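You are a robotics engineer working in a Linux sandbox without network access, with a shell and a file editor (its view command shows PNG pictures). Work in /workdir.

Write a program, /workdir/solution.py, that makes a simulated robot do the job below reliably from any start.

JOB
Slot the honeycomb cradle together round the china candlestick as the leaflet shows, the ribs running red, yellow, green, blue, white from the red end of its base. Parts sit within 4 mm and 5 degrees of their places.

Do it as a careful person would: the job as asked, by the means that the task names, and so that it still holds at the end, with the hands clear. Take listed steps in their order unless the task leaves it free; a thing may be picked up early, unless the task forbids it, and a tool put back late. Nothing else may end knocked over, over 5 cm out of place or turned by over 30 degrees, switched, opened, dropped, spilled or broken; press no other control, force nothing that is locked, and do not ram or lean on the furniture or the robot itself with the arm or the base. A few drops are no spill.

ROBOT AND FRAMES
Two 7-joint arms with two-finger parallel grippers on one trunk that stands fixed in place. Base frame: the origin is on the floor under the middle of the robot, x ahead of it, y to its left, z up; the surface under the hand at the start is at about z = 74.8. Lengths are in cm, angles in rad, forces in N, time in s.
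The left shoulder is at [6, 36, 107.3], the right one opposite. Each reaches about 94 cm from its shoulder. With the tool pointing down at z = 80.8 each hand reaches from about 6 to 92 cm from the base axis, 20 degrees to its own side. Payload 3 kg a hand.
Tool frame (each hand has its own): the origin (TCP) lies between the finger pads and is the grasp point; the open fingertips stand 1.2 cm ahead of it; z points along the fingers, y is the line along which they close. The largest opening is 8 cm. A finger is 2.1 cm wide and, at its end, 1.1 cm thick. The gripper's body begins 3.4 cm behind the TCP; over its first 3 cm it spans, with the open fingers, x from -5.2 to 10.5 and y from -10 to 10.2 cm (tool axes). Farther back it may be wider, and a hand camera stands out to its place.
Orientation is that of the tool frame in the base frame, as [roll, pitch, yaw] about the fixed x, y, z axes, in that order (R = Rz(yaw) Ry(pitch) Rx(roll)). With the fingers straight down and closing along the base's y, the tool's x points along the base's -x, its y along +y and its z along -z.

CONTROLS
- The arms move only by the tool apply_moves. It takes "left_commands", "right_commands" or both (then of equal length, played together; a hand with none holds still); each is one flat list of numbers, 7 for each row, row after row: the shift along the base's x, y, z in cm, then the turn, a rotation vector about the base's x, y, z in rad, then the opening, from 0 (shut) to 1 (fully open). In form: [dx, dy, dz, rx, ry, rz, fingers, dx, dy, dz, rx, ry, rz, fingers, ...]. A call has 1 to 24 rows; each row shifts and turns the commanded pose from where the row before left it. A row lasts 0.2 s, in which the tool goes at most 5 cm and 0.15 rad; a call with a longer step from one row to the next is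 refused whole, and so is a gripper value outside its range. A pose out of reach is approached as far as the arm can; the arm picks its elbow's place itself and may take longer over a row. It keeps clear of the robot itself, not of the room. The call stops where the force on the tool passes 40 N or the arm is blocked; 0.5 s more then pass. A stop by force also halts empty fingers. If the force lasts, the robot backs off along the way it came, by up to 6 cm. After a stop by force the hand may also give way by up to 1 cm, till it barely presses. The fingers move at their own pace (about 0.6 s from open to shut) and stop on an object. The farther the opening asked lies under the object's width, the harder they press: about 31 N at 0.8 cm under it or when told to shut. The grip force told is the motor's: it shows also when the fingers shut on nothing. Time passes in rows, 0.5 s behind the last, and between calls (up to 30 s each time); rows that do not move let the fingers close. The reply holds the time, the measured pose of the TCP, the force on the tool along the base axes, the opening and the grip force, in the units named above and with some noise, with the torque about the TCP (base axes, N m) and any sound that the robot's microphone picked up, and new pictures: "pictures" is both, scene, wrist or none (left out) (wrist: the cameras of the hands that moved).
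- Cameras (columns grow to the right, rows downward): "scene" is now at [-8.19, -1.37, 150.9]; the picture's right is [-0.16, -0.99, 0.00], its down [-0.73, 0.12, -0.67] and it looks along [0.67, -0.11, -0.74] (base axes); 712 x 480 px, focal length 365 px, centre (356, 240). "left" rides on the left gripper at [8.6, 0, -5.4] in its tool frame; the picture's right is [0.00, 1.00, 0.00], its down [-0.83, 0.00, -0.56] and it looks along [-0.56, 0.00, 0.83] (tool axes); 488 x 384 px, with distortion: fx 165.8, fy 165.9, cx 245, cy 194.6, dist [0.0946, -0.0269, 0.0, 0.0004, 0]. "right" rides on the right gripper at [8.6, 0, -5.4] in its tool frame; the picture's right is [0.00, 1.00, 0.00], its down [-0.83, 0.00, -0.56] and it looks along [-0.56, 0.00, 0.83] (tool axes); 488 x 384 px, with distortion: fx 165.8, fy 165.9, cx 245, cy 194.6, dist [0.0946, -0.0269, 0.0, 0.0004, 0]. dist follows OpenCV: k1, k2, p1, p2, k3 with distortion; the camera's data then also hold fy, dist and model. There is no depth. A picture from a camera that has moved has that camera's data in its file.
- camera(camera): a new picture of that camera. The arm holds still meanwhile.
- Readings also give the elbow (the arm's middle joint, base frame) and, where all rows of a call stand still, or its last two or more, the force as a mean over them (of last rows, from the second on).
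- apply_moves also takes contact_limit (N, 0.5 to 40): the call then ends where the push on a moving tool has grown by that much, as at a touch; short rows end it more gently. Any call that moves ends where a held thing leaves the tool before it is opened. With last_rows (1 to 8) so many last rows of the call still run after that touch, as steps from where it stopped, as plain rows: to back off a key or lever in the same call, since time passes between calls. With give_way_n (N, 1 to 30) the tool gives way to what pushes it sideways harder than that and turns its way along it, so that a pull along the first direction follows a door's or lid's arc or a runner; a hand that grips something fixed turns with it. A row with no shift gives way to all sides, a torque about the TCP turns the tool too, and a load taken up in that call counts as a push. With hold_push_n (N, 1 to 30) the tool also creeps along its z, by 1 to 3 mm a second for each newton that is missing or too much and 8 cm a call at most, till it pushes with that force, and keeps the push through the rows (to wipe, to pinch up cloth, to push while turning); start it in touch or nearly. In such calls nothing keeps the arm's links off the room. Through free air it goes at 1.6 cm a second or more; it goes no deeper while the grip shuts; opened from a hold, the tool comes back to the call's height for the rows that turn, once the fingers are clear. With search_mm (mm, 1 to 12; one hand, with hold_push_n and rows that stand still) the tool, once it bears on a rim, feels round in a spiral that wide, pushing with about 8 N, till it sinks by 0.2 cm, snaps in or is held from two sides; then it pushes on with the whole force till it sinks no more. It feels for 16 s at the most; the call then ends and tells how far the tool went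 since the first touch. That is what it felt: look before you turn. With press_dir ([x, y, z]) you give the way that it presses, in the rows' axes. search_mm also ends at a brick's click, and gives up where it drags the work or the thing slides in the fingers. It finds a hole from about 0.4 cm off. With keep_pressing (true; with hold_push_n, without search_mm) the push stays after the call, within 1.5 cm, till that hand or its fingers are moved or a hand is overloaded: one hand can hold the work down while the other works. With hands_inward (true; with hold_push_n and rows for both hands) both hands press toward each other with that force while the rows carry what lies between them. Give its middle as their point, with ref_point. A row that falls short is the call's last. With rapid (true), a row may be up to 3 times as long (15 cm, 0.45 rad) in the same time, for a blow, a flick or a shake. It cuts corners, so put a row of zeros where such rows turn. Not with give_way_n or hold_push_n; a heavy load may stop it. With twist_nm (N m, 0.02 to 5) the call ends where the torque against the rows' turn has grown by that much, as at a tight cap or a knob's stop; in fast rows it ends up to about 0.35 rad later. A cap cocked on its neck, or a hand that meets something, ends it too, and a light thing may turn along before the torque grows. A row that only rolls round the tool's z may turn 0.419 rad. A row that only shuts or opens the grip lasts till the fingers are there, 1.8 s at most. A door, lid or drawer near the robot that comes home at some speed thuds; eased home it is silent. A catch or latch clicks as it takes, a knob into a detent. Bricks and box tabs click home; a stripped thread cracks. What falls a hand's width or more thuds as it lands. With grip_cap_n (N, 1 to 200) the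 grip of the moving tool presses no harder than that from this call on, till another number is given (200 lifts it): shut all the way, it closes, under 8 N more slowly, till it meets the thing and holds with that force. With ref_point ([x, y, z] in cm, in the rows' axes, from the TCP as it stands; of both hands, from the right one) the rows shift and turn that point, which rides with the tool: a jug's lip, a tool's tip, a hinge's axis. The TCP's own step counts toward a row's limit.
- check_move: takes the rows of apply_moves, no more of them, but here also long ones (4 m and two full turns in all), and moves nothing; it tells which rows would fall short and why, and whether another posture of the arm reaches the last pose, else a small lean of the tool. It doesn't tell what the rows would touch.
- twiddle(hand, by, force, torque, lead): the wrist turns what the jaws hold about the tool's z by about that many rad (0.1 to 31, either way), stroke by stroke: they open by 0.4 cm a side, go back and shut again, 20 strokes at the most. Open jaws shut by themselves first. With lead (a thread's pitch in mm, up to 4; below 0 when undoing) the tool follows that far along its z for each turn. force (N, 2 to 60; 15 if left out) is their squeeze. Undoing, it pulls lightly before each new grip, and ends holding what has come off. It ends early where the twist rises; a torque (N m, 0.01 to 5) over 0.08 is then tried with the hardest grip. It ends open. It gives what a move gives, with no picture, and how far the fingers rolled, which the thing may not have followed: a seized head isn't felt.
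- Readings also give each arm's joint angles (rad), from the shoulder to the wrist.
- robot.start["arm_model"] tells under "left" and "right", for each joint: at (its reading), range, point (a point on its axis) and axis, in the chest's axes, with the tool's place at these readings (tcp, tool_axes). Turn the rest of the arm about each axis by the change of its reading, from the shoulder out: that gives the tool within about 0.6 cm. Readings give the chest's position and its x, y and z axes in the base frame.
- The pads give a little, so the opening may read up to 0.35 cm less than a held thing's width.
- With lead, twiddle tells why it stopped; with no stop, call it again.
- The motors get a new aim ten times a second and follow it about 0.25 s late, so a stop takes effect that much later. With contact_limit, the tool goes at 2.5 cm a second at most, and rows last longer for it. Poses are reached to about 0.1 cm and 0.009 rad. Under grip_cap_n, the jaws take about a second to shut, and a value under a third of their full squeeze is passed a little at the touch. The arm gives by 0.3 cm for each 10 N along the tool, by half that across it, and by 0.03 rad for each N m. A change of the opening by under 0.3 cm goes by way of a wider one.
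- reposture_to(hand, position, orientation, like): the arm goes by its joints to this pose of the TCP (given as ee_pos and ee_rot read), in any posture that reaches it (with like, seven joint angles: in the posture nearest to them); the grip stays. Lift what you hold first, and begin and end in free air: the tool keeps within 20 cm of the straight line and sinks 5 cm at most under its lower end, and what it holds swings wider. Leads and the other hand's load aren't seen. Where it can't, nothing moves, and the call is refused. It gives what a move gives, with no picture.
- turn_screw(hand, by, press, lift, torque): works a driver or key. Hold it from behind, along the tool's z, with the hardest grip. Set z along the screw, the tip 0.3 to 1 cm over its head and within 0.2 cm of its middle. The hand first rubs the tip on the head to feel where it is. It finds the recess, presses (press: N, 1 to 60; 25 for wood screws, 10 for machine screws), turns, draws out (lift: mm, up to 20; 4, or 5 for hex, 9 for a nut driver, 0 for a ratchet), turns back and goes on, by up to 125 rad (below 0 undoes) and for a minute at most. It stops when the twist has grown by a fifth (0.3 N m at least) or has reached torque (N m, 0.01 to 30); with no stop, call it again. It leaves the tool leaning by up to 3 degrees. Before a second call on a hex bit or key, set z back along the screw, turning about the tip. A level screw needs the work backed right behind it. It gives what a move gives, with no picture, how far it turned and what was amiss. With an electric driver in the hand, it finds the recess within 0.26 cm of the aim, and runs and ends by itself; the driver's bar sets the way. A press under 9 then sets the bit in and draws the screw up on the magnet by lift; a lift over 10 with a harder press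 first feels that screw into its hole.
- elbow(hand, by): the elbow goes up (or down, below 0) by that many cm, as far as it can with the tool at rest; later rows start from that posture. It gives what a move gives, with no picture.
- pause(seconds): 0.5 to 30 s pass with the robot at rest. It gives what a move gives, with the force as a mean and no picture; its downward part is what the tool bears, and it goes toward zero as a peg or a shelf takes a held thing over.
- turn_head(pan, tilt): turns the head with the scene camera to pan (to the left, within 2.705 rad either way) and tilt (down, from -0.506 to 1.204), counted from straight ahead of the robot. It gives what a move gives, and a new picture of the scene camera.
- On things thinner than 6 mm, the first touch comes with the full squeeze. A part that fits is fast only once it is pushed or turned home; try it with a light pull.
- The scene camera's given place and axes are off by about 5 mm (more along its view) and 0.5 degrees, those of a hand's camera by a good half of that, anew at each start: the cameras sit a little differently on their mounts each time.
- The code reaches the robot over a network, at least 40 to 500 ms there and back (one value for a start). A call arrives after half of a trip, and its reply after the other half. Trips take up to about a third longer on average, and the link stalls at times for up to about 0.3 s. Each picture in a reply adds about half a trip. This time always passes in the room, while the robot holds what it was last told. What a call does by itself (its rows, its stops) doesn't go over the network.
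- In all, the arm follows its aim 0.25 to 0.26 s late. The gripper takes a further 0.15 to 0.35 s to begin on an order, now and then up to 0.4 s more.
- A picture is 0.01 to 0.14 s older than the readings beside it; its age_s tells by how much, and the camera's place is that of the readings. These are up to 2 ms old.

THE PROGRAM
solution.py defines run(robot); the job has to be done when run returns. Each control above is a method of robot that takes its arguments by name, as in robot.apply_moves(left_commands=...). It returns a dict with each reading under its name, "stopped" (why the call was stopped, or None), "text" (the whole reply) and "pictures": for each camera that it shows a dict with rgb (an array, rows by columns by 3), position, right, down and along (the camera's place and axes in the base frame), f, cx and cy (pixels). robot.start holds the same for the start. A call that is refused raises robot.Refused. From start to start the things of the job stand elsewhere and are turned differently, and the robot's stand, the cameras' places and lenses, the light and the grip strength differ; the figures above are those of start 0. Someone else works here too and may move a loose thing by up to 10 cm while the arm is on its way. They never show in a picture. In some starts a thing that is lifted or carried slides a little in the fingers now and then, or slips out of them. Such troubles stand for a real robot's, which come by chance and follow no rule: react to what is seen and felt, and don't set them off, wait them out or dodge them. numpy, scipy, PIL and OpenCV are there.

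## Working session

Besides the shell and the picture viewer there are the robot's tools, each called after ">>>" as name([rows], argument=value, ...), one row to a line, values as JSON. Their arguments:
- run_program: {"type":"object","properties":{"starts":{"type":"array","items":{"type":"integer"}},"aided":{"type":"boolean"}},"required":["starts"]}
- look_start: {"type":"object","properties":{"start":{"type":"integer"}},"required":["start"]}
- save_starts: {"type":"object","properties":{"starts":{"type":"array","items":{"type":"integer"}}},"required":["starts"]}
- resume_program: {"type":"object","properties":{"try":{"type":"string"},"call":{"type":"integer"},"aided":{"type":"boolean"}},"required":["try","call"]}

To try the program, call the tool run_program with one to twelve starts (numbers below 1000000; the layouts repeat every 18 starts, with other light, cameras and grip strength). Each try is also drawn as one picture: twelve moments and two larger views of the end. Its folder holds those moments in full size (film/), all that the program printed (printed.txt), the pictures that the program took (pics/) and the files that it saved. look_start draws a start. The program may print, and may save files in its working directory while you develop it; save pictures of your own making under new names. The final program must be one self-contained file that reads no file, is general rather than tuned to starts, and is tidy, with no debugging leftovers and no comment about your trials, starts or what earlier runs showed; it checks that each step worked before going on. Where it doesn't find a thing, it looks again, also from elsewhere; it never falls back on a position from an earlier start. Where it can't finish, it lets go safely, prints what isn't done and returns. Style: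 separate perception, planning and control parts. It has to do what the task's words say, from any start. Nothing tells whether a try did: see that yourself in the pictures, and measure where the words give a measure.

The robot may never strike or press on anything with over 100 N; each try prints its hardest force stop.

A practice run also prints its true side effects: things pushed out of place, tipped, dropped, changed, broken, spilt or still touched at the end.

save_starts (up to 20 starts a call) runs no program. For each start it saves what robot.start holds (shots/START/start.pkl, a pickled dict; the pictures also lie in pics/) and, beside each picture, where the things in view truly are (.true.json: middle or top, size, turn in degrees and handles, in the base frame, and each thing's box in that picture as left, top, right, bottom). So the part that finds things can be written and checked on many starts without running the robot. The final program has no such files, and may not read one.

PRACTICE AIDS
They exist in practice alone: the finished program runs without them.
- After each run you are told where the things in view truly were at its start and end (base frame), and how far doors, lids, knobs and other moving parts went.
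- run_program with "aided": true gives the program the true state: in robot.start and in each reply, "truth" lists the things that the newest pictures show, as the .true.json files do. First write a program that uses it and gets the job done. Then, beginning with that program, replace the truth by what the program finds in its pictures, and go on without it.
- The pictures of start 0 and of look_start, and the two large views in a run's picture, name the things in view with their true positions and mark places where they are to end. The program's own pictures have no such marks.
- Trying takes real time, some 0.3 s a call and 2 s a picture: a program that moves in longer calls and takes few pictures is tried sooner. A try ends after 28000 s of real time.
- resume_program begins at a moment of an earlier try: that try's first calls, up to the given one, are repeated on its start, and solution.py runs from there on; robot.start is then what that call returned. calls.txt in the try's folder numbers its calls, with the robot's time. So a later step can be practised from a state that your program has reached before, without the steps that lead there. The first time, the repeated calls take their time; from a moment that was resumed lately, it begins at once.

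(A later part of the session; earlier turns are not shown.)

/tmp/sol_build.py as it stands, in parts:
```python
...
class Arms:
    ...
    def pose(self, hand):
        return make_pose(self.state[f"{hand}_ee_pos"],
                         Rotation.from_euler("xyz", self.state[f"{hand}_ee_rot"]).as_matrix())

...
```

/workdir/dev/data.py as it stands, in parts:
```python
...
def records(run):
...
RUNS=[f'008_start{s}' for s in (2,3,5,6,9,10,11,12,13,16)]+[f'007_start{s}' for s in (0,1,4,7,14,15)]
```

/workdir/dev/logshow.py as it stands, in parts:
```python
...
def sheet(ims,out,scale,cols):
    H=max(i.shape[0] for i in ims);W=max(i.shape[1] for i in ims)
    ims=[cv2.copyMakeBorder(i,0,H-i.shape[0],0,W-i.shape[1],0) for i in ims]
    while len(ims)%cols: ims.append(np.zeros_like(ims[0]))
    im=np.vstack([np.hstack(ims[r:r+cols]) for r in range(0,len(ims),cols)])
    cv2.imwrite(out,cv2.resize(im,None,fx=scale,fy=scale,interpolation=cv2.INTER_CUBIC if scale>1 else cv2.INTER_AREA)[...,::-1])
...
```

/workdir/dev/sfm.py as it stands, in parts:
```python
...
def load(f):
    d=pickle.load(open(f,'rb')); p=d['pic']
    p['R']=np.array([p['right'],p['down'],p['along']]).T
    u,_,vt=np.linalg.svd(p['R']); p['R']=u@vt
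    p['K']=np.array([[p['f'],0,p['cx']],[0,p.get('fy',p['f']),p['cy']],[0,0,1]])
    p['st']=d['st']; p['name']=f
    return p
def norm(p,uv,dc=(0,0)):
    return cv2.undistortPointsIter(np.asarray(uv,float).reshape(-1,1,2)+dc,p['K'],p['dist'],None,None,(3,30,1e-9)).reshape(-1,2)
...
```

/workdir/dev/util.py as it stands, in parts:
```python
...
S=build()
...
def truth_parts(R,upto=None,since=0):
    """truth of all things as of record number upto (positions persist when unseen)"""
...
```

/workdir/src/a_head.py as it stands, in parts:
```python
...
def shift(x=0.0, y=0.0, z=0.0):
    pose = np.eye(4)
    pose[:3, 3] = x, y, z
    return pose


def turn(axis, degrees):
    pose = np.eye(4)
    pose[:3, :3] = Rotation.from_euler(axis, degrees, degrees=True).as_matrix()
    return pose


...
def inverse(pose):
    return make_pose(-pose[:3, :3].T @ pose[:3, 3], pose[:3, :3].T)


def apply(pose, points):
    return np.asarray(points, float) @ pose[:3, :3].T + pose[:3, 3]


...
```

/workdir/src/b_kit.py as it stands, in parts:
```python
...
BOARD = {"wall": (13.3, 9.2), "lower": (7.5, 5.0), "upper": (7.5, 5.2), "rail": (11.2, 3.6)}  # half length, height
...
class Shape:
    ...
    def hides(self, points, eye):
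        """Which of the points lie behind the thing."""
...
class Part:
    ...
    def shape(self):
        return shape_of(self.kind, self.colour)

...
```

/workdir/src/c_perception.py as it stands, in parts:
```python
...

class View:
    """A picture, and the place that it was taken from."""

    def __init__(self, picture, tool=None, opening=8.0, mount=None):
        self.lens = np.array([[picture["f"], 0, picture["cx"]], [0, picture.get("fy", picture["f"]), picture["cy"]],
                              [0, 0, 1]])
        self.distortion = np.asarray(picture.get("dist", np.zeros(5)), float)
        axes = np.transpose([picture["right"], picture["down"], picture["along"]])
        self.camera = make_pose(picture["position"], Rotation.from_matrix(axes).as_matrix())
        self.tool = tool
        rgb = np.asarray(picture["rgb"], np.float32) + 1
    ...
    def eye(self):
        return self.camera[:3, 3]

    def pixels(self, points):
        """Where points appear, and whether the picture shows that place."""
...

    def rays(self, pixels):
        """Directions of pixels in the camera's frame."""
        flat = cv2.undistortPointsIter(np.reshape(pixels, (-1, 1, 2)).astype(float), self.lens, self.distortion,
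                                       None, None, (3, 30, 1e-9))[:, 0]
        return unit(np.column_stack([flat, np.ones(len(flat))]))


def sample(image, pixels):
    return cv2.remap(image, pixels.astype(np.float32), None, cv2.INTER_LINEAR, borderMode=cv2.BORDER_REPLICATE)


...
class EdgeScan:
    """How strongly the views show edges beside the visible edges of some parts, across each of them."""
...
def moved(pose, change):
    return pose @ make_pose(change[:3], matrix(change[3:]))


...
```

View /workdir/v/a.png

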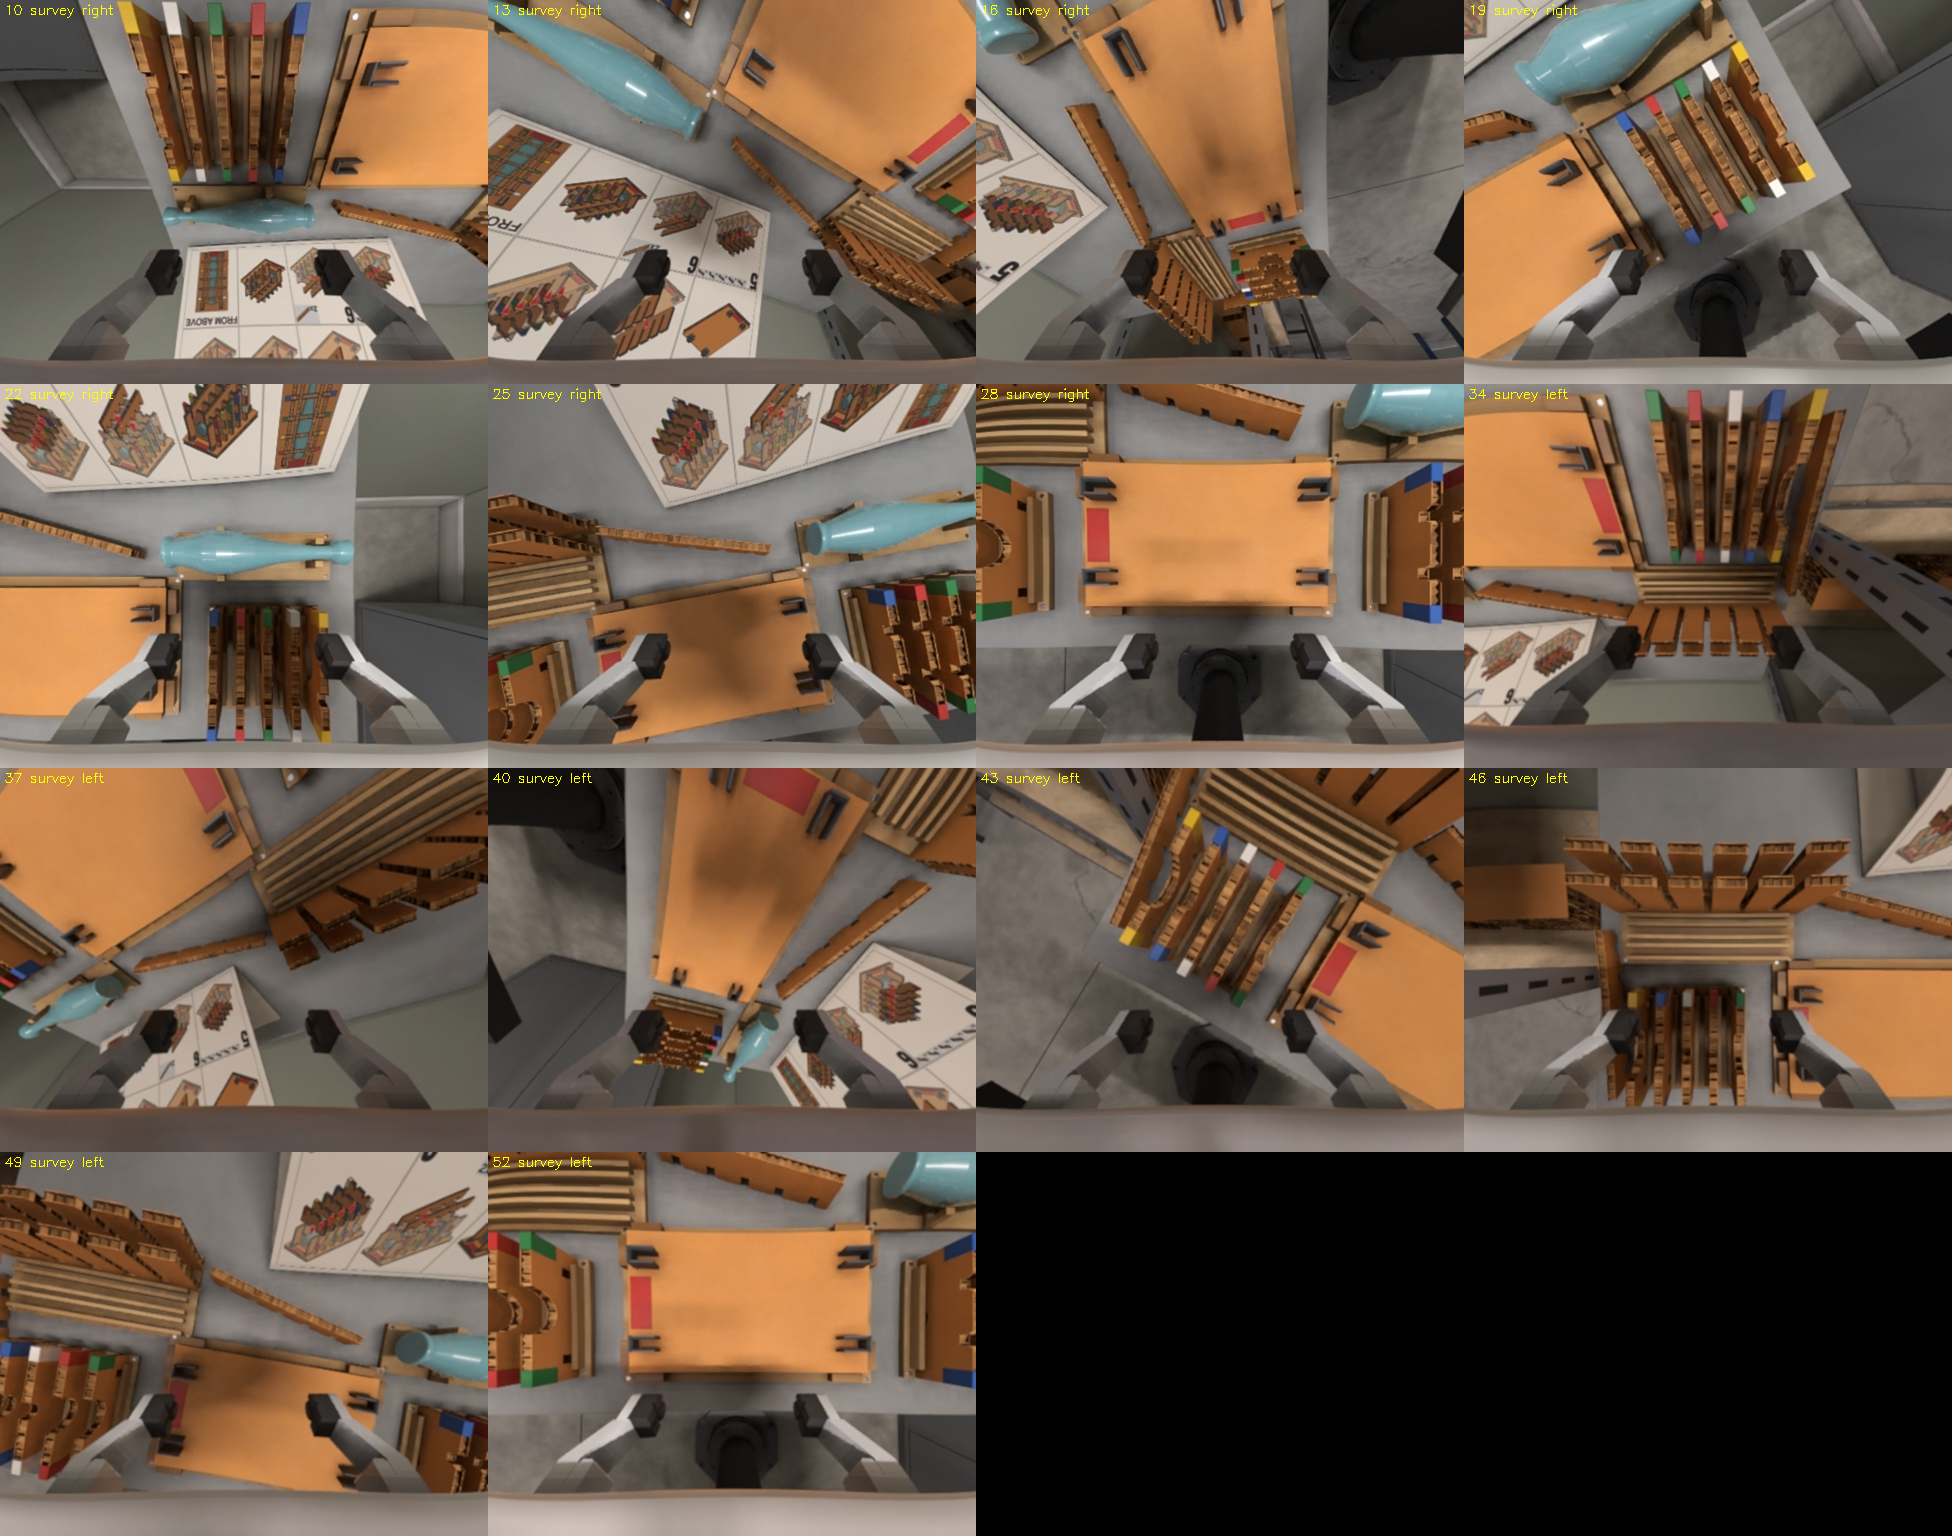

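View /workdir/v/b.png

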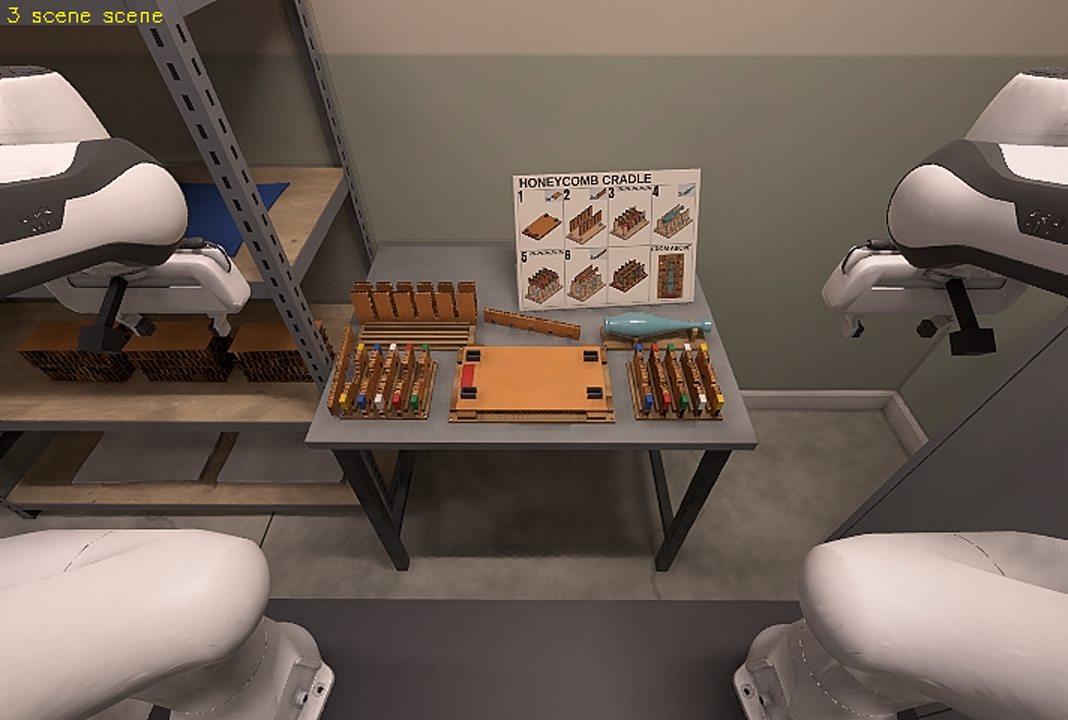

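```bash
cd /workdir && cat > dev/t_col.py <<'EOF'
import sys,time; sys.path.insert(0,'/workdir/dev')
from util import *
cal=pickle.load(open('/workdir/dev/cal2.pkl','rb')); D={}
def add(name,view,pts,P,own=None):
    px,ok=view.pixels(pts)
    for q in P:
        L=S.inverse(q.pose); ok[ok]=~q.shape.hides(S.apply(L,pts[ok]),S.apply(L,view.eye))
    if ok.any():
        c=S.sample(view.image,px[ok][None])[0]; D.setdefault(name,[]).append(np.column_stack([c,np.full(len(c),np.median(view.image))]))
for run in RUNS:
    R=records(run); n=max(k for k,r in enumerate(R) if r['tag']=='survey')+1
    P=truth_parts(R,n)
    for r in R:
        if r['tag'] not in('survey','scene'): continue
        v=S.View(r['pic'],r['tool'],r['width'],cal[run,r['cam']][0]) if r['cam']!='scene' else S.View(r['pic']); pre='S ' if r['cam']=='scene' else ''
        for p in P:
            if pre and p.kind!='base': continue
            if p.kind=='base':
                add(pre+'base',v,S.apply(p.pose,[(x,y,0.05) for x in(-9,-4,0,4,9) for y in(-6,0,6)]),P); add(pre+'patch',v,S.apply(p.pose,[(-13,y,0.05) for y in(-1,0,1)]),P)
                add(pre+'table',v,S.apply(p.pose,[(x,-13,-2.3) for x in(-9,-4,0,4,9)]),P)
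                if not pre: add('rack',v,S.apply(p.pose,[(x,y,-1) for x in(-30,-26,-22) for y in np.arange(9.5,12,.3)]),P)
            elif p.kind=='stick': add('stick',v,S.apply(p.pose,[(x,0,p.shape.radius(x)+.05) for x in(-8,-5,-2,0,3,6)]),P)
            else:
                h,H=S.BOARD[p.kind]
                if p.colour:
                    add(p.colour,v,S.apply(p.pose,[(x,0,H+.03) for x in(-6.7,6.7)]),P); add(p.colour+' side',v,S.apply(p.pose,[(x,y,H-1.2) for x in(-6.7,6.7) for y in(-.53,.53)]),P)
                add('rim',v,S.apply(p.pose,[(x,0,H+.03) for x in(-3.5,-3.3,3.3,3.5)]),P); add('face',v,S.apply(p.pose,[(x,y,H-1.2) for x in(-3.5,3.5) for y in(-.53,.53)]),P)
for k,L in sorted(D.items()):
    A=np.vstack(L); hsv=cv2.cvtColor(A[None,:,:3].astype(np.float32),cv2.COLOR_RGB2HSV)[0]; hsv[:,0]=(hsv[:,0]+60)%360-60
    q=[2,10,50,90,98]; print('%-12s %5d'%(k,len(A)),'H',np.percentile(hsv[:,0],q).round(),'S',np.percentile(hsv[:,1],q),'V',np.percentile(hsv[:,2],q).round(),'V/med',np.percentile(hsv[:,2]/A[:,3],q))
EOF
python3 dev/t_col.py
```

```text
S base         240 H [28. 28. 29. 30. 30.] S [0.54 0.56 0.57 0.59 0.6 ] V [173. 188. 219. 233. 239.] V/med [1.7  1.87 2.04 2.18 2.22]
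S patch         48 H [ 1.  1.  2. 12. 15.] S [0.61 0.65 0.68 0.7  0.72] V [164. 167. 189. 205. 212.] V/med [1.51 1.64 1.79 1.93 1.96]
S table         80 H [203. 207. 218. 229. 236.] S [0.02 0.03 0.05 0.07 0.07] V [110. 121. 151. 168. 171.] V/med [1.08 1.18 1.43 1.52 1.55]
base          2186 H [27. 28. 29. 30. 38.] S [0.47 0.53 0.56 0.59 0.61] V [126. 156. 202. 242. 257.] V/med [1.09 1.44 1.87 2.17 2.35]
blue           278 H [219. 220. 222. 223. 224.] S [0.48 0.51 0.61 0.66 0.68] V [ 85. 119. 165. 202. 227.] V/med [0.81 1.18 1.54 1.82 2.  ]
blue side      295 H [-50. 219. 223. 256. 278.] S [0.13 0.17 0.43 0.6  0.65] V [ 33.  39.  65.  95. 112.] V/med [0.32 0.4  0.62 0.81 0.94]
face          2247 H [23. 24. 26. 27. 29.] S [0.51 0.61 0.69 0.78 0.83] V [ 50.  62.  91. 134. 162.] V/med [0.49 0.6  0.84 1.21 1.37]
green          285 H [133. 135. 138. 141. 142.] S [0.36 0.38 0.47 0.54 0.56] V [ 62.  84. 128. 163. 183.] V/med [0.53 0.81 1.2  1.48 1.61]
green side     312 H [  7.  57. 108. 129. 132.] S [0.19 0.29 0.47 0.54 0.63] V [ 32.  41.  64.  99. 125.] V/med [0.3  0.38 0.6  0.8  1.27]
patch          357 H [-2. -1.  1.  2.  3.] S [0.51 0.53 0.6  0.65 0.68] V [130. 152. 185. 220. 247.] V/med [1.29 1.5  1.7  1.95 2.11]
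rack          2292 H [28. 29. 31. 33. 34.] S [0.34 0.37 0.43 0.57 0.64] V [ 58.  72. 108. 155. 179.] V/med [0.58 0.7  1.01 1.34 1.54]
red            277 H [-2. -1.  1.  3.  3.] S [0.51 0.52 0.62 0.69 0.71] V [ 79. 117. 174. 217. 245.] V/med [0.73 1.1  1.65 1.95 2.09]
red side       351 H [ -1.   1.   6.  67. 261.] S [0.31 0.39 0.6  0.78 0.8 ] V [ 50.  59.  84. 146. 172.] V/med [0.47 0.57 0.76 1.35 1.62]
rim           3987 H [23. 26. 29. 31. 32.] S [0.33 0.47 0.53 0.74 0.89] V [ 35.  56. 115. 175. 204.] V/med [0.35 0.53 1.08 1.61 1.83]
stick          581 H [188. 191. 194. 195. 196.] S [0.24 0.29 0.32 0.35 0.37] V [117. 135. 168. 209. 251.] V/med [1.22 1.35 1.57 1.81 1.9 ]
table          355 H [ 16.  50. 213. 222. 239.] S [0.   0.01 0.05 0.07 0.09] V [ 69.  96. 133. 162. 181.] V/med [0.62 0.79 1.26 1.56 1.73]
white          217 H [-52.  16. 214. 261. 291.] S [0.01 0.01 0.03 0.08 0.1 ] V [104. 136. 219. 258. 270.] V/med [0.85 1.34 2.09 2.5  2.63]
white side     215 H [ 1.  7. 23. 38. 48.] S [0.04 0.09 0.21 0.42 0.49] V [ 68.  77. 105. 146. 181.] V/med [0.63 0.72 1.   1.29 1.6 ]
yellow         180 H [44. 45. 47. 50. 55.] S [0.54 0.57 0.68 0.77 0.79] V [128. 171. 208. 244. 258.] V/med [1.31 1.67 2.01 2.35 2.47]
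yellow side    157 H [32. 35. 39. 42. 43.] S [0.67 0.71 0.76 0.83 0.87] V [ 60.  70.  92. 119. 134.] V/med [0.61 0.68 0.88 1.13 1.31]
```

```bash
cd /workdir && cat > dev/t_rim.py <<'EOF'
import sys,time; sys.path.insert(0,'/workdir/dev')
from util import *
from logshow import sheet
cal=pickle.load(open('/workdir/dev/cal2.pkl','rb'))
ims=[]
for run,level in ((sys.argv[1],77.6),(sys.argv[1],78.4),(sys.argv[1],84.0)):
    R=records(run); n=max(k for k,r in enumerate(R) if r['tag']=='survey')+1
    P=truth_parts(R,n); b=[p for p in P if p.kind=='base'][0].pose[:3,3]
    V=[S.View(r['pic'],r['tool'],r['width'],cal[run,r['cam']][0]) for r in R if r['tag']=='survey']
    c=0.16; X,Y=np.meshgrid(np.arange(b[0]-17,b[0]+42,c),np.arange(b[1]-46,b[1]+46,c),indexing='ij'); pts=np.dstack([X,Y,0*X+level])
    t=time.time(); s1=s2=sw=sw2=sc=0
    for v in V:
        px,ok=v.pixels(pts); d=v.eye-pts; r=np.linalg.norm(d,axis=2)
        w=(cv2.erode(ok.astype(np.uint8),np.ones((7,7),np.uint8))*(d[...,2]/r)**2*np.minimum(1,(22/r))**2).astype(np.float32)
        g=S.sample(v.tones.mean(2),px); h=g-cv2.GaussianBlur(g,(0,0),0.4/c)
        h=h/np.sqrt(cv2.GaussianBlur(h*h,(0,0),0.5/c)+0.03**2)
        hsv=cv2.cvtColor(v.image,cv2.COLOR_RGB2HSV); card=((hsv[...,0]>16)&(hsv[...,0]<37)&(hsv[...,1]>0.38)).astype(np.float32)
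        s1=s1+w*h; s2=s2+(w*h)**2; sw=sw+w; sw2=sw2+w*w; sc=sc+w*S.sample(card,px)
    cons=(s1**2-s2)/(sw**2-sw2+0.1); card=sc/(sw+.02)
    print(time.time()-t)
    ims+=[np.dstack([np.clip(a,0,1)*255]*3).astype(np.uint8)[::-1,::-1].copy() for a in (cv2.GaussianBlur(cons,(0,0),1.2)*1.3,card)]
sheet(ims,'/workdir/v/a.png',1.2,2)
EOF
python3 dev/t_rim.py 008_start3
```

```text
1.0536112785339355
0.8668372631072998
1.0643656253814697
```

View /workdir/v/a.png

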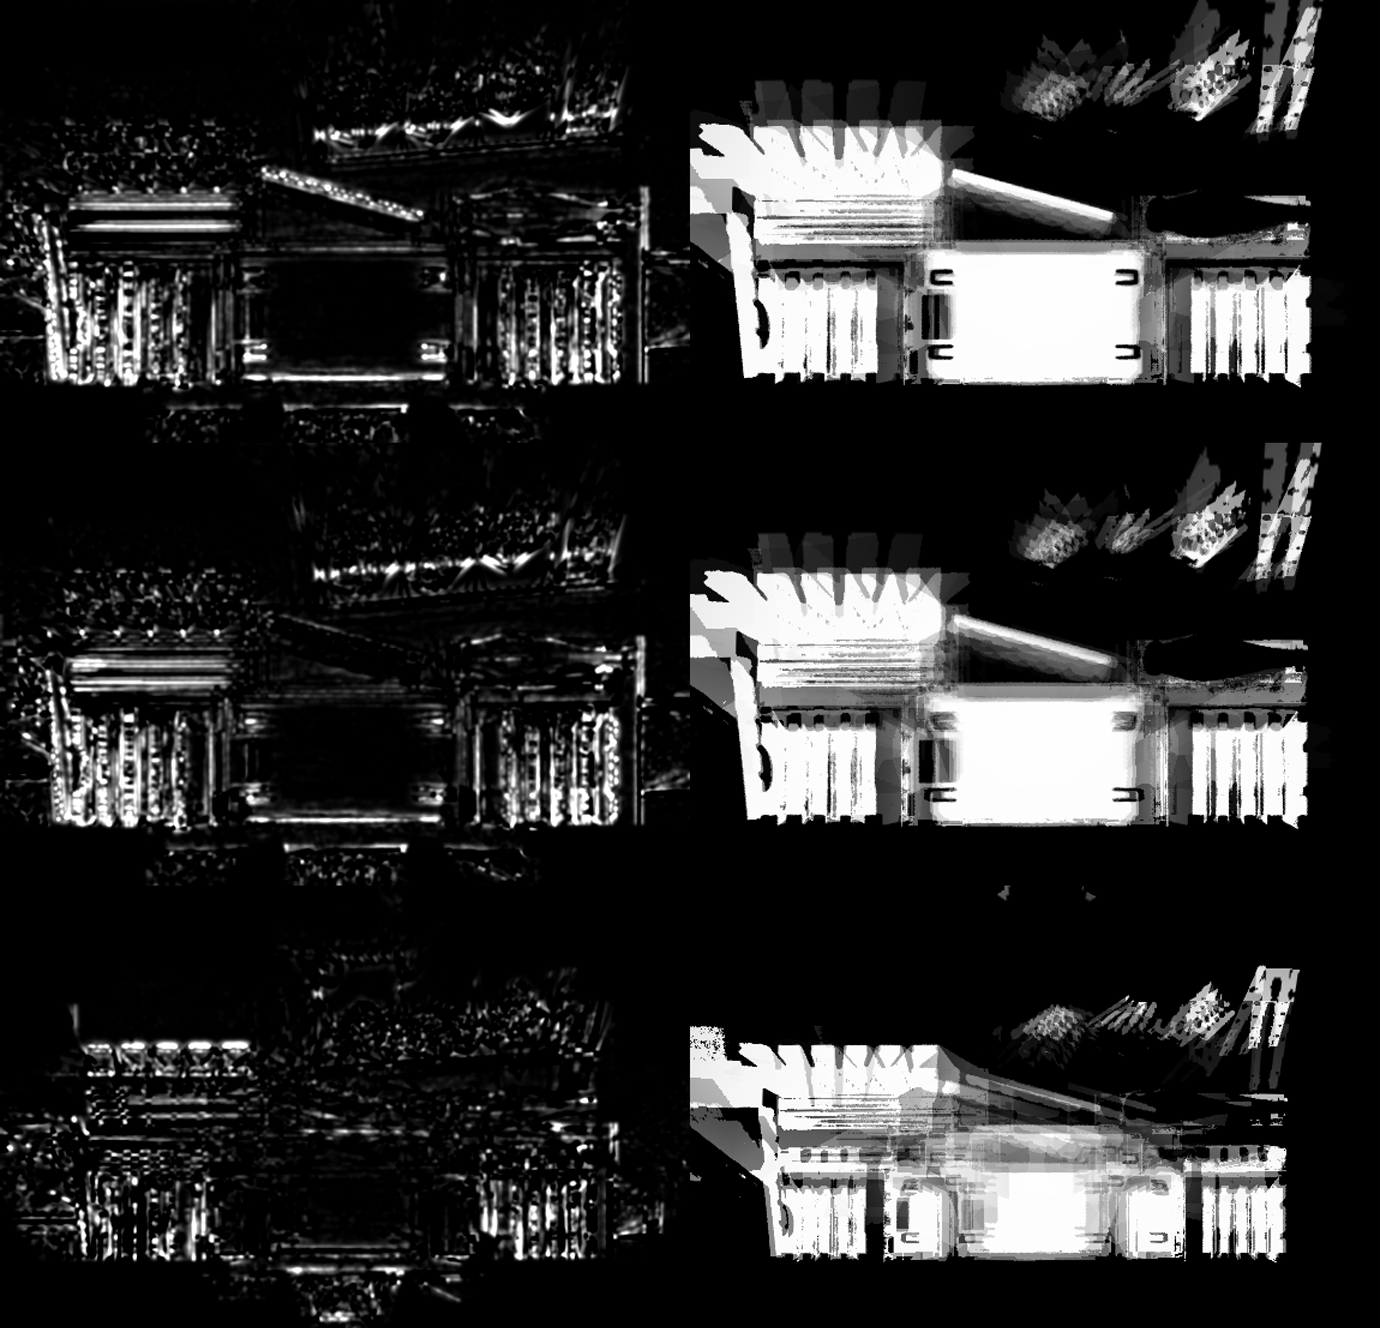

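```bash
cd /workdir && python3 - <<'EOF'
s=open('src/c_perception.py').read()
s=s.replace('''class View:
    """A picture, and the place that it was taken from."""
''','''HUES = {"card": (16, 37, 0.38), "red": (-14, 12, 0.4), "yellow": (40, 65, 0.42), "green": (100, 168, 0.24),
        "china": (174, 206, 0.16), "blue": (208, 245, 0.34)}  # from, to, least saturation


class View:
    """A picture, and the place that it was taken from."""
''')
s=s.replace('''    def rays(self, pixels):''','''    def tint(self, colour):
        """How far each pixel has this colour, from 0 to 1."""
        hue, saturation, value = cv2.split(cv2.cvtColor(self.image, cv2.COLOR_RGB2HSV))
        if colour == "white":
            return (saturation < 0.2) * np.clip(2 * value / np.median(value) - 2.4, 0, 1)
        low, high, least = HUES[colour]
        return (((hue - low) % 360 < high - low) & (saturation > least)).astype(np.float32)

    def rays(self, pixels):''')
s+='''

def slide_to_fit(parts, views, others, reach):
    """Moves parts as one body to where their edges fit best, within a reach along and about the first one's axes."""
    scan = EdgeScan(parts, views, others, 14)
    if not len(scan.points):
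        return
    levers = scan.levers(parts[0].pose)[::1 + len(scan.points) // 1500]
    scan.strength = ndimage.gaussian_filter1d(scan.strength[::1 + len(scan.points) // 1500], 1.2, axis=1)
    counts = np.ceil(np.multiply(reach, np.sqrt(np.mean(levers ** 2, axis=0))) / 0.7).astype(int).clip(0, 8)
    changes = np.array(list(itertools.product(*(np.arange(-n, n + 1) * r / max(n, 1) for n, r in zip(counts, reach)))))
    scores = np.concatenate([scan.score(levers @ some.T) for some in np.array_split(changes, 1 + len(changes) // 500)])
    motion = moved(parts[0].pose, changes[scores.argmax()]) @ inverse(parts[0].pose)
    for part in parts:
        part.pose = motion @ part.pose


def support(part, views, others):
    """How much better the views show edges under the part's own than beside them: about 0 where it is not."""
    scan = EdgeScan([part], views, others, 4)
    on_edge = np.abs(scan.offsets) < 0.6
    gain = scan.strength[:, on_edge].mean(1) - scan.strength[:, ~on_edge].mean(1)
    return gain.sum() / (len(gain) + 30)


class Chart:
    """A level plane above the bench, on which views are laid out as if seen from above."""
    CELL = 0.2

    def __init__(self, views, area, level):
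        x, y = np.meshgrid(np.arange(*area[:2], self.CELL), np.arange(*area[2:], self.CELL))
        self.points, self.sheets = np.dstack([x, y, np.full_like(x, level)]).astype(np.float32), []
        for view in views:
            pixels, shown = view.pixels(self.points)
            distance = np.linalg.norm(view.eye - self.points, axis=2)
            weight = ((view.eye[2] - level) / distance / np.maximum(distance / 22, 1)) ** 2
            weight *= cv2.erode(shown.astype(np.uint8), np.ones((5, 5), np.uint8))
            self.sheets.append((view, pixels.astype(np.float32), weight.astype(np.float32)))

    def share(self, colour):
        """The share of the views in which each place has this colour."""
        return (sum(weight * sample(view.tint(colour), pixels) for view, pixels, weight in self.sheets)
                / (sum(weight for *_, weight in self.sheets) + 1e-3))

    def grain(self):
        """For a heading, how well the views agree on a pattern along it.  They do on a rim that lies in the plane."""
        total, alone = 0, 0
        for view, pixels, weight in self.sheets:
            slope = np.dstack(np.gradient(sample(view.tones.mean(2), pixels))[::-1])
            slope *= (weight / np.sqrt(cv2.GaussianBlur((slope ** 2).sum(2), (0, 0), 2.5) + 4e-4))[..., None]
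            total, alone = total + slope, alone + slope[..., None] * slope[..., None, :]
        weights = np.array([weight for *_, weight in self.sheets])
        pairs = weights.sum(0) ** 2 - (weights ** 2).sum(0) + 0.1
        agreement = (total[..., None] * total[..., None, :] - alone) / pairs[..., None, None]
        return lambda along: (agreement.reshape(*pairs.shape, 4) @ np.outer(along, along).ravel()).astype(np.float32)

    def best_fits(self, layer, stencil, count):
        """The poses at which a stencil of weighted rectangles (x0, x1, y0, y1, weight) covers the most of a layer."""
        half = int(np.abs(np.array(stencil)[:, :4]).max() * 1.2 / self.CELL)
        x, y = np.meshgrid(*[np.arange(-half, half + 1) * self.CELL] * 2)
        best, yaws = np.full(self.points.shape[:2], -np.inf), np.zeros(self.points.shape[:2])
        for yaw in range(0, 180, 3):
            cosine, sine = turn("z", yaw)[:2, 0]
            u, v = cosine * x + sine * y, cosine * y - sine * x
            patches = [((x0 < u) & (u < x1) & (y0 < v) & (v < y1), weight) for x0, x1, y0, y1, weight in stencil]
            kernel = sum(patch * weight / patch.sum() for patch, weight in patches)
            score = cv2.filter2D(layer((cosine, sine)), -1, kernel, borderType=cv2.BORDER_CONSTANT)
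            yaws[score > best], best = yaw, np.maximum(score, best)
        fits = []
        for _ in range(count):
            cell = np.unravel_index(best.argmax(), best.shape)
            fits.append((best[cell], shift(*self.points[cell]) @ turn("z", yaws[cell])))
            local = np.abs(apply(inverse(fits[-1][1]), self.points))
            best[(local[..., 0] < 4) & (local[..., 1] < 1.2)] = -np.inf
        return fits
'''
open('src/c_perception.py','w').write(s)
EOF
cat > dev/t_prop.py <<'EOF'
import sys,time; sys.path.insert(0,'/workdir/dev')
from util import *
cal=pickle.load(open('/workdir/dev/cal.pkl','rb'))
for run in sys.argv[1:] or RUNS:
    R=records(run); n=max(k for k,r in enumerate(R) if r['tag']=='survey')+1
    P=truth_parts(R,n); b=[p for p in P if p.kind=='base'][0].pose[:3,3]
    V=[S.View(r['pic'],r['tool'],r['width'],cal[run,r['cam']][0]) for r in R if r['tag']=='survey']
    area=(b[0]-17,b[0]+44,b[1]-46,b[1]+46); t=time.time(); out=[]
    def rank(fits,p):
        for k,(s,M) in enumerate(fits):
            L=S.inverse(p.pose)@M
            if abs(L[0,3])<3 and abs(L[1,3])<0.8 and abs(L[1,0])<0.1: return f'{k}:{s:.2f}({L[0,3]:.1f},{L[1,3]:.1f})'
        return 'MISS'
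    for kind in('wall','rail'):
        h,H=S.BOARD[kind]
        for lv in (74.8,74.0):
            C=S.Chart(V,area,lv+H); g=C.grain(); card=C.share('card')
            F=C.best_fits(lambda a:g(a)*card,[(-h,h,-.5,.5,1)],6)
            T=[p for p in P if p.kind==kind and abs(p.pose[2,3]-lv)<.3]
            out.append(f'{kind}{lv} '+' '.join(rank(F,p) for p in T)+f' next {F[len(T)][0]:.2f} |')
    C=S.Chart(V,area,79.5)
    for c in S.COLOURS:
        m=C.share(c); F=C.best_fits(lambda a:m,[(5.85,7.5,-.5,.5,1),(-7.5,-5.85,-.5,.5,1),(-5.5,5.5,-.5,.5,-1),(-8,8,1,2,-2),(-8,8,-2,-1,-2)],4)
        out.append(c+' '+' '.join(rank(F,p) for p in P if p.colour==c)+f' next {F[2][0]:.2f} |')
    print(run,'%.0fs'%(time.time()-t),' '.join(out))
EOF
python3 dev/t_prop.py 008_start{2,3,6,11,16} 007_start0
```

```text
008_start2 18s wall74.8 MISS MISS next 0.22 | wall74.0  next 0.26 | rail74.8 MISS MISS next 0.31 | rail74.0  next 0.30 | red 1:1.89(0.0,-0.0) 0:1.91(0.2,-0.0) next 1.04 | yellow 1:1.91(0.0,-0.1) 0:1.98(0.2,-0.1) next 1.00 | green 0:1.90(0.0,-0.1) 1:1.75(0.2,0.1) next 0.99 | blue 1:1.79(0.0,0.1) 0:1.96(0.2,-0.0) next 0.98 | white 1:1.51(0.0,-0.2) 0:1.52(0.2,0.1) next 0.99 |
008_start3 18s wall74.8 MISS MISS next 0.22 | wall74.0  next 0.23 | rail74.8  next 0.33 | rail74.0 MISS MISS next 0.32 | red 0:1.91(0.0,-0.0) 1:1.88(0.0,0.0) next 1.12 | yellow 0:1.96(0.2,-0.1) 1:1.89(0.0,-0.1) next 1.04 | green 0:1.91(0.0,-0.1) 1:1.77(0.0,0.1) next 0.99 | blue 1:1.81(0.0,0.1) 0:1.91(0.0,-0.0) next 1.00 | white 0:1.50(0.0,-0.2) 1:1.44(0.0,0.1) next 0.95 |
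008_start6 16s wall74.8 MISS MISS next 0.22 | wall74.0  next 0.25 | rail74.8 MISS next 0.31 | rail74.0 MISS next 0.30 | red 1:1.87(0.0,-0.0) 0:1.89(0.0,0.0) next 1.10 | yellow 1:1.91(0.0,-0.1) 0:1.93(0.0,0.1) next 0.99 | green 0:1.89(0.0,0.1) 1:1.81(0.0,0.1) next 0.99 | blue 1:1.81(0.0,0.1) 0:1.95(0.0,-0.0) next 1.00 | white 1:1.47(0.0,-0.2) 0:1.68(0.0,0.1) next 0.97 |
008_start11 15s wall74.8 MISS MISS next 0.08 | wall74.0  next 0.10 | rail74.8 MISS next 0.17 | rail74.0 MISS next 0.17 | red 0:1.90(0.0,-0.0) 1:1.88(0.0,0.0) next 0.99 | yellow 1:1.83(0.0,-0.1) 0:1.87(0.0,0.1) next 1.03 | green 0:1.89(0.0,-0.1) 1:1.78(0.0,0.1) next 0.97 | blue 1:1.78(0.0,0.1) 0:1.92(0.0,-0.0) next 0.97 | white 0:1.39(0.0,-0.2) 1:1.31(0.0,0.1) next 0.92 |
008_start16 16s wall74.8 MISS MISS next 0.17 | wall74.0  next 0.22 | rail74.8 MISS MISS next 0.27 | rail74.0  next 0.26 | red 0:1.88(0.0,-0.0) 1:1.83(0.0,0.0) next 1.05 | yellow 0:1.92(0.0,-0.1) 1:1.70(0.0,0.1) next 1.06 | green 0:1.88(0.0,-0.1) 1:1.70(-0.2,-0.1) next 0.99 | blue 1:1.83(0.0,0.1) 0:1.83(-0.2,0.2) next 1.00 | white 0:1.45(0.0,-0.2) 1:1.21(-0.2,0.1) next 0.96 |
007_start0 13s wall74.8 0:0.13(-0.2,-0.4) 5:0.11(1.0,-0.1) next 0.12 | wall74.0  next 0.16 | rail74.8 5:0.16(-0.2,0.1) next 0.23 | rail74.0 MISS next 0.18 | red 0:1.90(0.0,-0.0) 1:1.87(0.0,-0.0) next 1.06 | yellow 1:1.85(0.0,0.1) 0:1.87(0.0,0.1) next 1.00 | green 0:1.90(0.0,0.1) 1:1.80(0.0,0.1) next 0.96 | blue 1:1.84(0.0,0.1) 0:1.85(0.0,-0.0) next 0.94 | white 1:1.51(0.0,0.0) 0:1.51(0.0,0.1) next 0.88 |
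```

```bash
cd /workdir && cat > dev/t_prop.py <<'EOF'
import sys,time; sys.path.insert(0,'/workdir/dev')
from util import *
cal=pickle.load(open('/workdir/dev/cal.pkl','rb'))
for run in sys.argv[1:] or RUNS:
    R=records(run); n=max(k for k,r in enumerate(R) if r['tag']=='survey')+1
    P=truth_parts(R,n); b=[p for p in P if p.kind=='base'][0].pose[:3,3]
    V=[S.View(r['pic'],r['tool'],r['width'],cal[run,r['cam']][0]) for r in R if r['tag']=='survey']
    area=(b[0]-17,b[0]+44,b[1]-46,b[1]+46); t=time.time(); out=[]
    def rank(fits,p):
        for k,(s,M) in enumerate(fits):
            L=S.inverse(p.pose)@M
            if abs(L[0,3])<3 and abs(L[1,3])<0.8 and abs(L[1,0])<0.1: return f'{k}:{s:.2f}({L[0,3]:.1f},{L[1,3]:.1f})'
        return 'MISS'
    for kind in('wall','rail'):
        h,H=S.BOARD[kind]
        for lv in (74.8,74.0):
            C=S.Chart(V,area,lv+H); g=C.grain(); card=C.share('card')
            for p in P:
                if p.kind in('lower','upper','base','stick'):
                    L=S.apply(S.inverse(p.pose),C.points)[...,:2]; card[((L>p.shape.bounds[0,:2]-1.3)&(L<p.shape.bounds[1,:2]+1.3)).all(2)]=0
            F=C.best_fits(lambda a:g(a)*card,[(-h,h,-.5,.5,1),(-h,h,.8,1.8,-.3),(-h,h,-1.8,-.8,-.3)],6)
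            T=[p for p in P if p.kind==kind and abs(p.pose[2,3]-lv)<.3]
            out.append(f'{kind}{lv} '+' '.join(rank(F,p) for p in T)+f' next {F[len(T)][0]:.2f} |')
    print(run,'%.0fs'%(time.time()-t),' '.join(out))
EOF
python3 dev/t_prop.py
```

```text
008_start2 8s wall74.8 MISS MISS next 0.05 | wall74.0  next 0.09 | rail74.8 MISS MISS next 0.09 | rail74.0  next 0.08 |
008_start3 9s wall74.8 MISS MISS next 0.06 | wall74.0  next 0.08 | rail74.8  next 0.12 | rail74.0 0:0.07(-0.0,-0.0) 3:0.07(0.4,-0.0) next 0.07 |
008_start5 9s wall74.8 MISS MISS next 0.05 | wall74.0  next 0.05 | rail74.8 MISS MISS next 0.09 | rail74.0  next 0.07 |
008_start6 9s wall74.8 MISS MISS next 0.06 | wall74.0  next 0.08 | rail74.8 3:0.09(0.8,0.0) next 0.10 | rail74.0 0:0.12(-0.4,0.1) next 0.11 |
008_start9 7s wall74.8 MISS MISS next 0.07 | wall74.0  next 0.07 | rail74.8 MISS MISS next 0.11 | rail74.0  next 0.08 |
008_start10 7s wall74.8 MISS MISS next 0.05 | wall74.0  next 0.12 | rail74.8 MISS MISS next 0.08 | rail74.0  next 0.11 |
008_start11 7s wall74.8 MISS MISS next 0.06 | wall74.0  next 0.05 | rail74.8 MISS next 0.11 | rail74.0 MISS next 0.09 |
008_start12 9s wall74.8 MISS MISS next 0.05 | wall74.0  next 0.04 | rail74.8 MISS MISS next 0.09 | rail74.0  next 0.07 |
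008_start13 10s wall74.8 MISS MISS next 0.06 | wall74.0  next 0.10 | rail74.8 MISS MISS next 0.08 | rail74.0  next 0.07 |
008_start16 9s wall74.8 MISS MISS next 0.09 | wall74.0  next 0.05 | rail74.8 MISS MISS next 0.09 | rail74.0  next 0.08 |
007_start0 7s wall74.8 MISS 3:0.09(0.6,-0.1) next 0.09 | wall74.0  next 0.14 | rail74.8 5:0.15(-0.2,0.1) next 0.21 | rail74.0 MISS next 0.17 |
007_start1 8s wall74.8 MISS MISS next 0.07 | wall74.0  next 0.10 | rail74.8 MISS MISS next 0.21 | rail74.0  next 0.20 |
007_start4 8s wall74.8 MISS 3:0.09(2.0,-0.1) next 0.10 | wall74.0  next 0.13 | rail74.8 5:0.14(0.0,0.0) MISS next 0.21 | rail74.0  next 0.19 |
007_start7 9s wall74.8 MISS MISS next 0.09 | wall74.0  next 0.13 | rail74.8 MISS MISS next 0.22 | rail74.0  next 0.22 |
007_start14 8s wall74.8 MISS 5:0.08(-1.6,-0.2) next 0.08 | wall74.0  next 0.13 | rail74.8 5:0.13(-0.2,-0.1) MISS next 0.19 | rail74.0  next 0.16 |
007_start15 8s wall74.8 MISS 0:0.08(0.2,-0.1) next 0.08 | wall74.0  next 0.11 | rail74.8 MISS 5:0.13(-1.2,0.1) next 0.20 | rail74.0  next 0.18 |
```

```bash
cd /workdir && python3 - <<'EOF'
s=open('src/c_perception.py').read()
a=s.index('    def grain(self):'); b=s.index('    def best_fits(')
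s=s[:a]+'''    def grain(self):
        """For a heading, how much the edges in the views run along it (above 0) or across it (below 0)."""
        total = 0
        for view, pixels, weight in self.sheets:
            along_y, along_x = np.gradient(sample(view.tones, pixels), axis=(0, 1))
            slope = along_x + 1j * along_y
            total = total - weight * (slope ** 2).sum(2) / ((np.abs(slope) ** 2).sum(2) + 0.01)
        total /= sum(weight for *_, weight in self.sheets) + 0.2
        return lambda yaw: (total * np.exp(-2j * np.radians(yaw))).real.astype(np.float32)

'''+s[b:]
s=s.replace("layer((cosine, sine))","layer(yaw)")
open('src/c_perception.py','w').write(s)
s=open('dev/t_prop.py').read()
s=s.replace("cal.pkl","cal2.pkl").replace("[(-h,h,-.5,.5,1),(-h,h,.8,1.8,-.3),(-h,h,-1.8,-.8,-.3)]","[(-h,h,.35,.65,1),(-h,h,-.65,-.35,1),(-h,h,-.2,.2,-1),(-h,h,.9,1.4,-.3),(-h,h,-1.4,-.9,-.3),(h-.2,h+.2,-.5,.5,-.2),(-h-.2,-h+.2,-.5,.5,-.2)]").replace("card=C.share('card')","card=cv2.dilate(C.share('card'),np.ones((7,7)))**2")
open('dev/t_prop.py','w').write(s)
EOF
python3 dev/t_prop.py
```

```text
008_start2 12s wall74.8 4:0.51(0.0,-0.1) 0:0.77(0.2,-0.2) next 0.61 | wall74.0  next 0.57 | rail74.8 0:0.98(0.0,-0.1) 1:0.78(0.2,-0.2) next 0.72 | rail74.0  next 0.63 |
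008_start3 12s wall74.8 5:0.57(0.0,0.0) 0:0.80(0.0,-0.1) next 0.64 | wall74.0  next 0.67 | rail74.8  next 0.99 | rail74.0 0:1.17(0.2,0.1) 1:1.10(-0.0,-0.0) next 0.87 |
008_start5 12s wall74.8 3:0.63(-0.2,-0.1) 0:0.78(0.0,-0.2) next 0.65 | wall74.0  next 0.65 | rail74.8 0:1.03(0.0,-0.1) 1:0.70(0.0,-0.2) next 0.66 | rail74.0  next 0.51 |
008_start6 13s wall74.8 3:0.51(-0.4,0.0) 0:0.70(0.0,-0.1) next 0.52 | wall74.0  next 0.61 | rail74.8 0:0.86(0.0,0.0) next 0.68 | rail74.0 0:1.00(0.0,-0.1) next 0.75 |
008_start9 11s wall74.8 MISS 0:0.74(0.0,-0.1) next 0.62 | wall74.0  next 0.54 | rail74.8 0:0.89(0.0,0.0) 1:0.76(0.2,-0.1) next 0.61 | rail74.0  next 0.50 |
008_start10 11s wall74.8 MISS 0:0.76(0.0,-0.1) next 0.60 | wall74.0  next 0.69 | rail74.8 0:1.01(0.0,0.0) 1:0.74(0.0,-0.1) next 0.71 | rail74.0  next 0.57 |
008_start11 11s wall74.8 5:0.50(0.2,0.0) 0:0.71(0.0,-0.1) next 0.57 | wall74.0  next 0.58 | rail74.8 0:0.88(0.0,-0.0) next 0.65 | rail74.0 4:0.42(-0.0,-0.0) next 0.48 |
008_start12 10s wall74.8 3:0.50(-0.2,0.0) 0:0.63(0.0,-0.1) next 0.54 | wall74.0  next 0.56 | rail74.8 0:1.07(0.0,0.0) 1:0.80(0.0,0.1) next 0.72 | rail74.0  next 0.60 |
008_start13 11s wall74.8 MISS 0:0.60(0.0,-0.0) next 0.52 | wall74.0  next 0.62 | rail74.8 0:1.12(0.0,-0.1) 2:0.74(0.0,0.0) next 0.74 | rail74.0  next 0.54 |
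008_start16 11s wall74.8 4:0.53(0.2,0.0) 0:0.69(0.0,-0.1) next 0.59 | wall74.0  next 0.59 | rail74.8 0:0.88(0.0,0.0) 1:0.66(0.2,-0.1) next 0.62 | rail74.0  next 0.56 |
007_start0 10s wall74.8 MISS 0:0.57(0.0,-0.1) next 0.49 | wall74.0  next 0.44 | rail74.8 0:0.54(0.0,-0.1) next 0.46 | rail74.0 1:0.45(-0.1,0.0) next 0.45 |
007_start1 10s wall74.8 MISS 0:0.56(0.0,-0.1) next 0.49 | wall74.0  next 0.45 | rail74.8 1:0.80(0.0,0.0) MISS next 0.58 | rail74.0  next 0.80 |
007_start4 11s wall74.8 5:0.38(0.0,0.0) 0:0.56(0.0,-0.1) next 0.50 | wall74.0  next 0.46 | rail74.8 1:0.73(0.0,0.0) 0:0.75(0.0,-0.1) next 0.55 | rail74.0  next 0.59 |
007_start7 10s wall74.8 MISS 0:0.53(0.2,-0.2) next 0.51 | wall74.0  next 0.46 | rail74.8 0:0.69(0.2,-0.1) MISS next 0.52 | rail74.0  next 0.65 |
007_start14 9s wall74.8 MISS 2:0.50(0.0,-0.2) next 0.50 | wall74.0  next 0.46 | rail74.8 1:0.74(0.0,-0.1) 0:0.76(0.0,-0.2) next 0.56 | rail74.0  next 0.71 |
007_start15 8s wall74.8 4:0.48(-0.2,0.0) 0:0.62(-0.2,-0.1) next 0.55 | wall74.0  next 0.50 | rail74.8 0:0.73(0.0,0.0) 1:0.64(0.0,-0.1) next 0.49 | rail74.0  next 0.53 |
```

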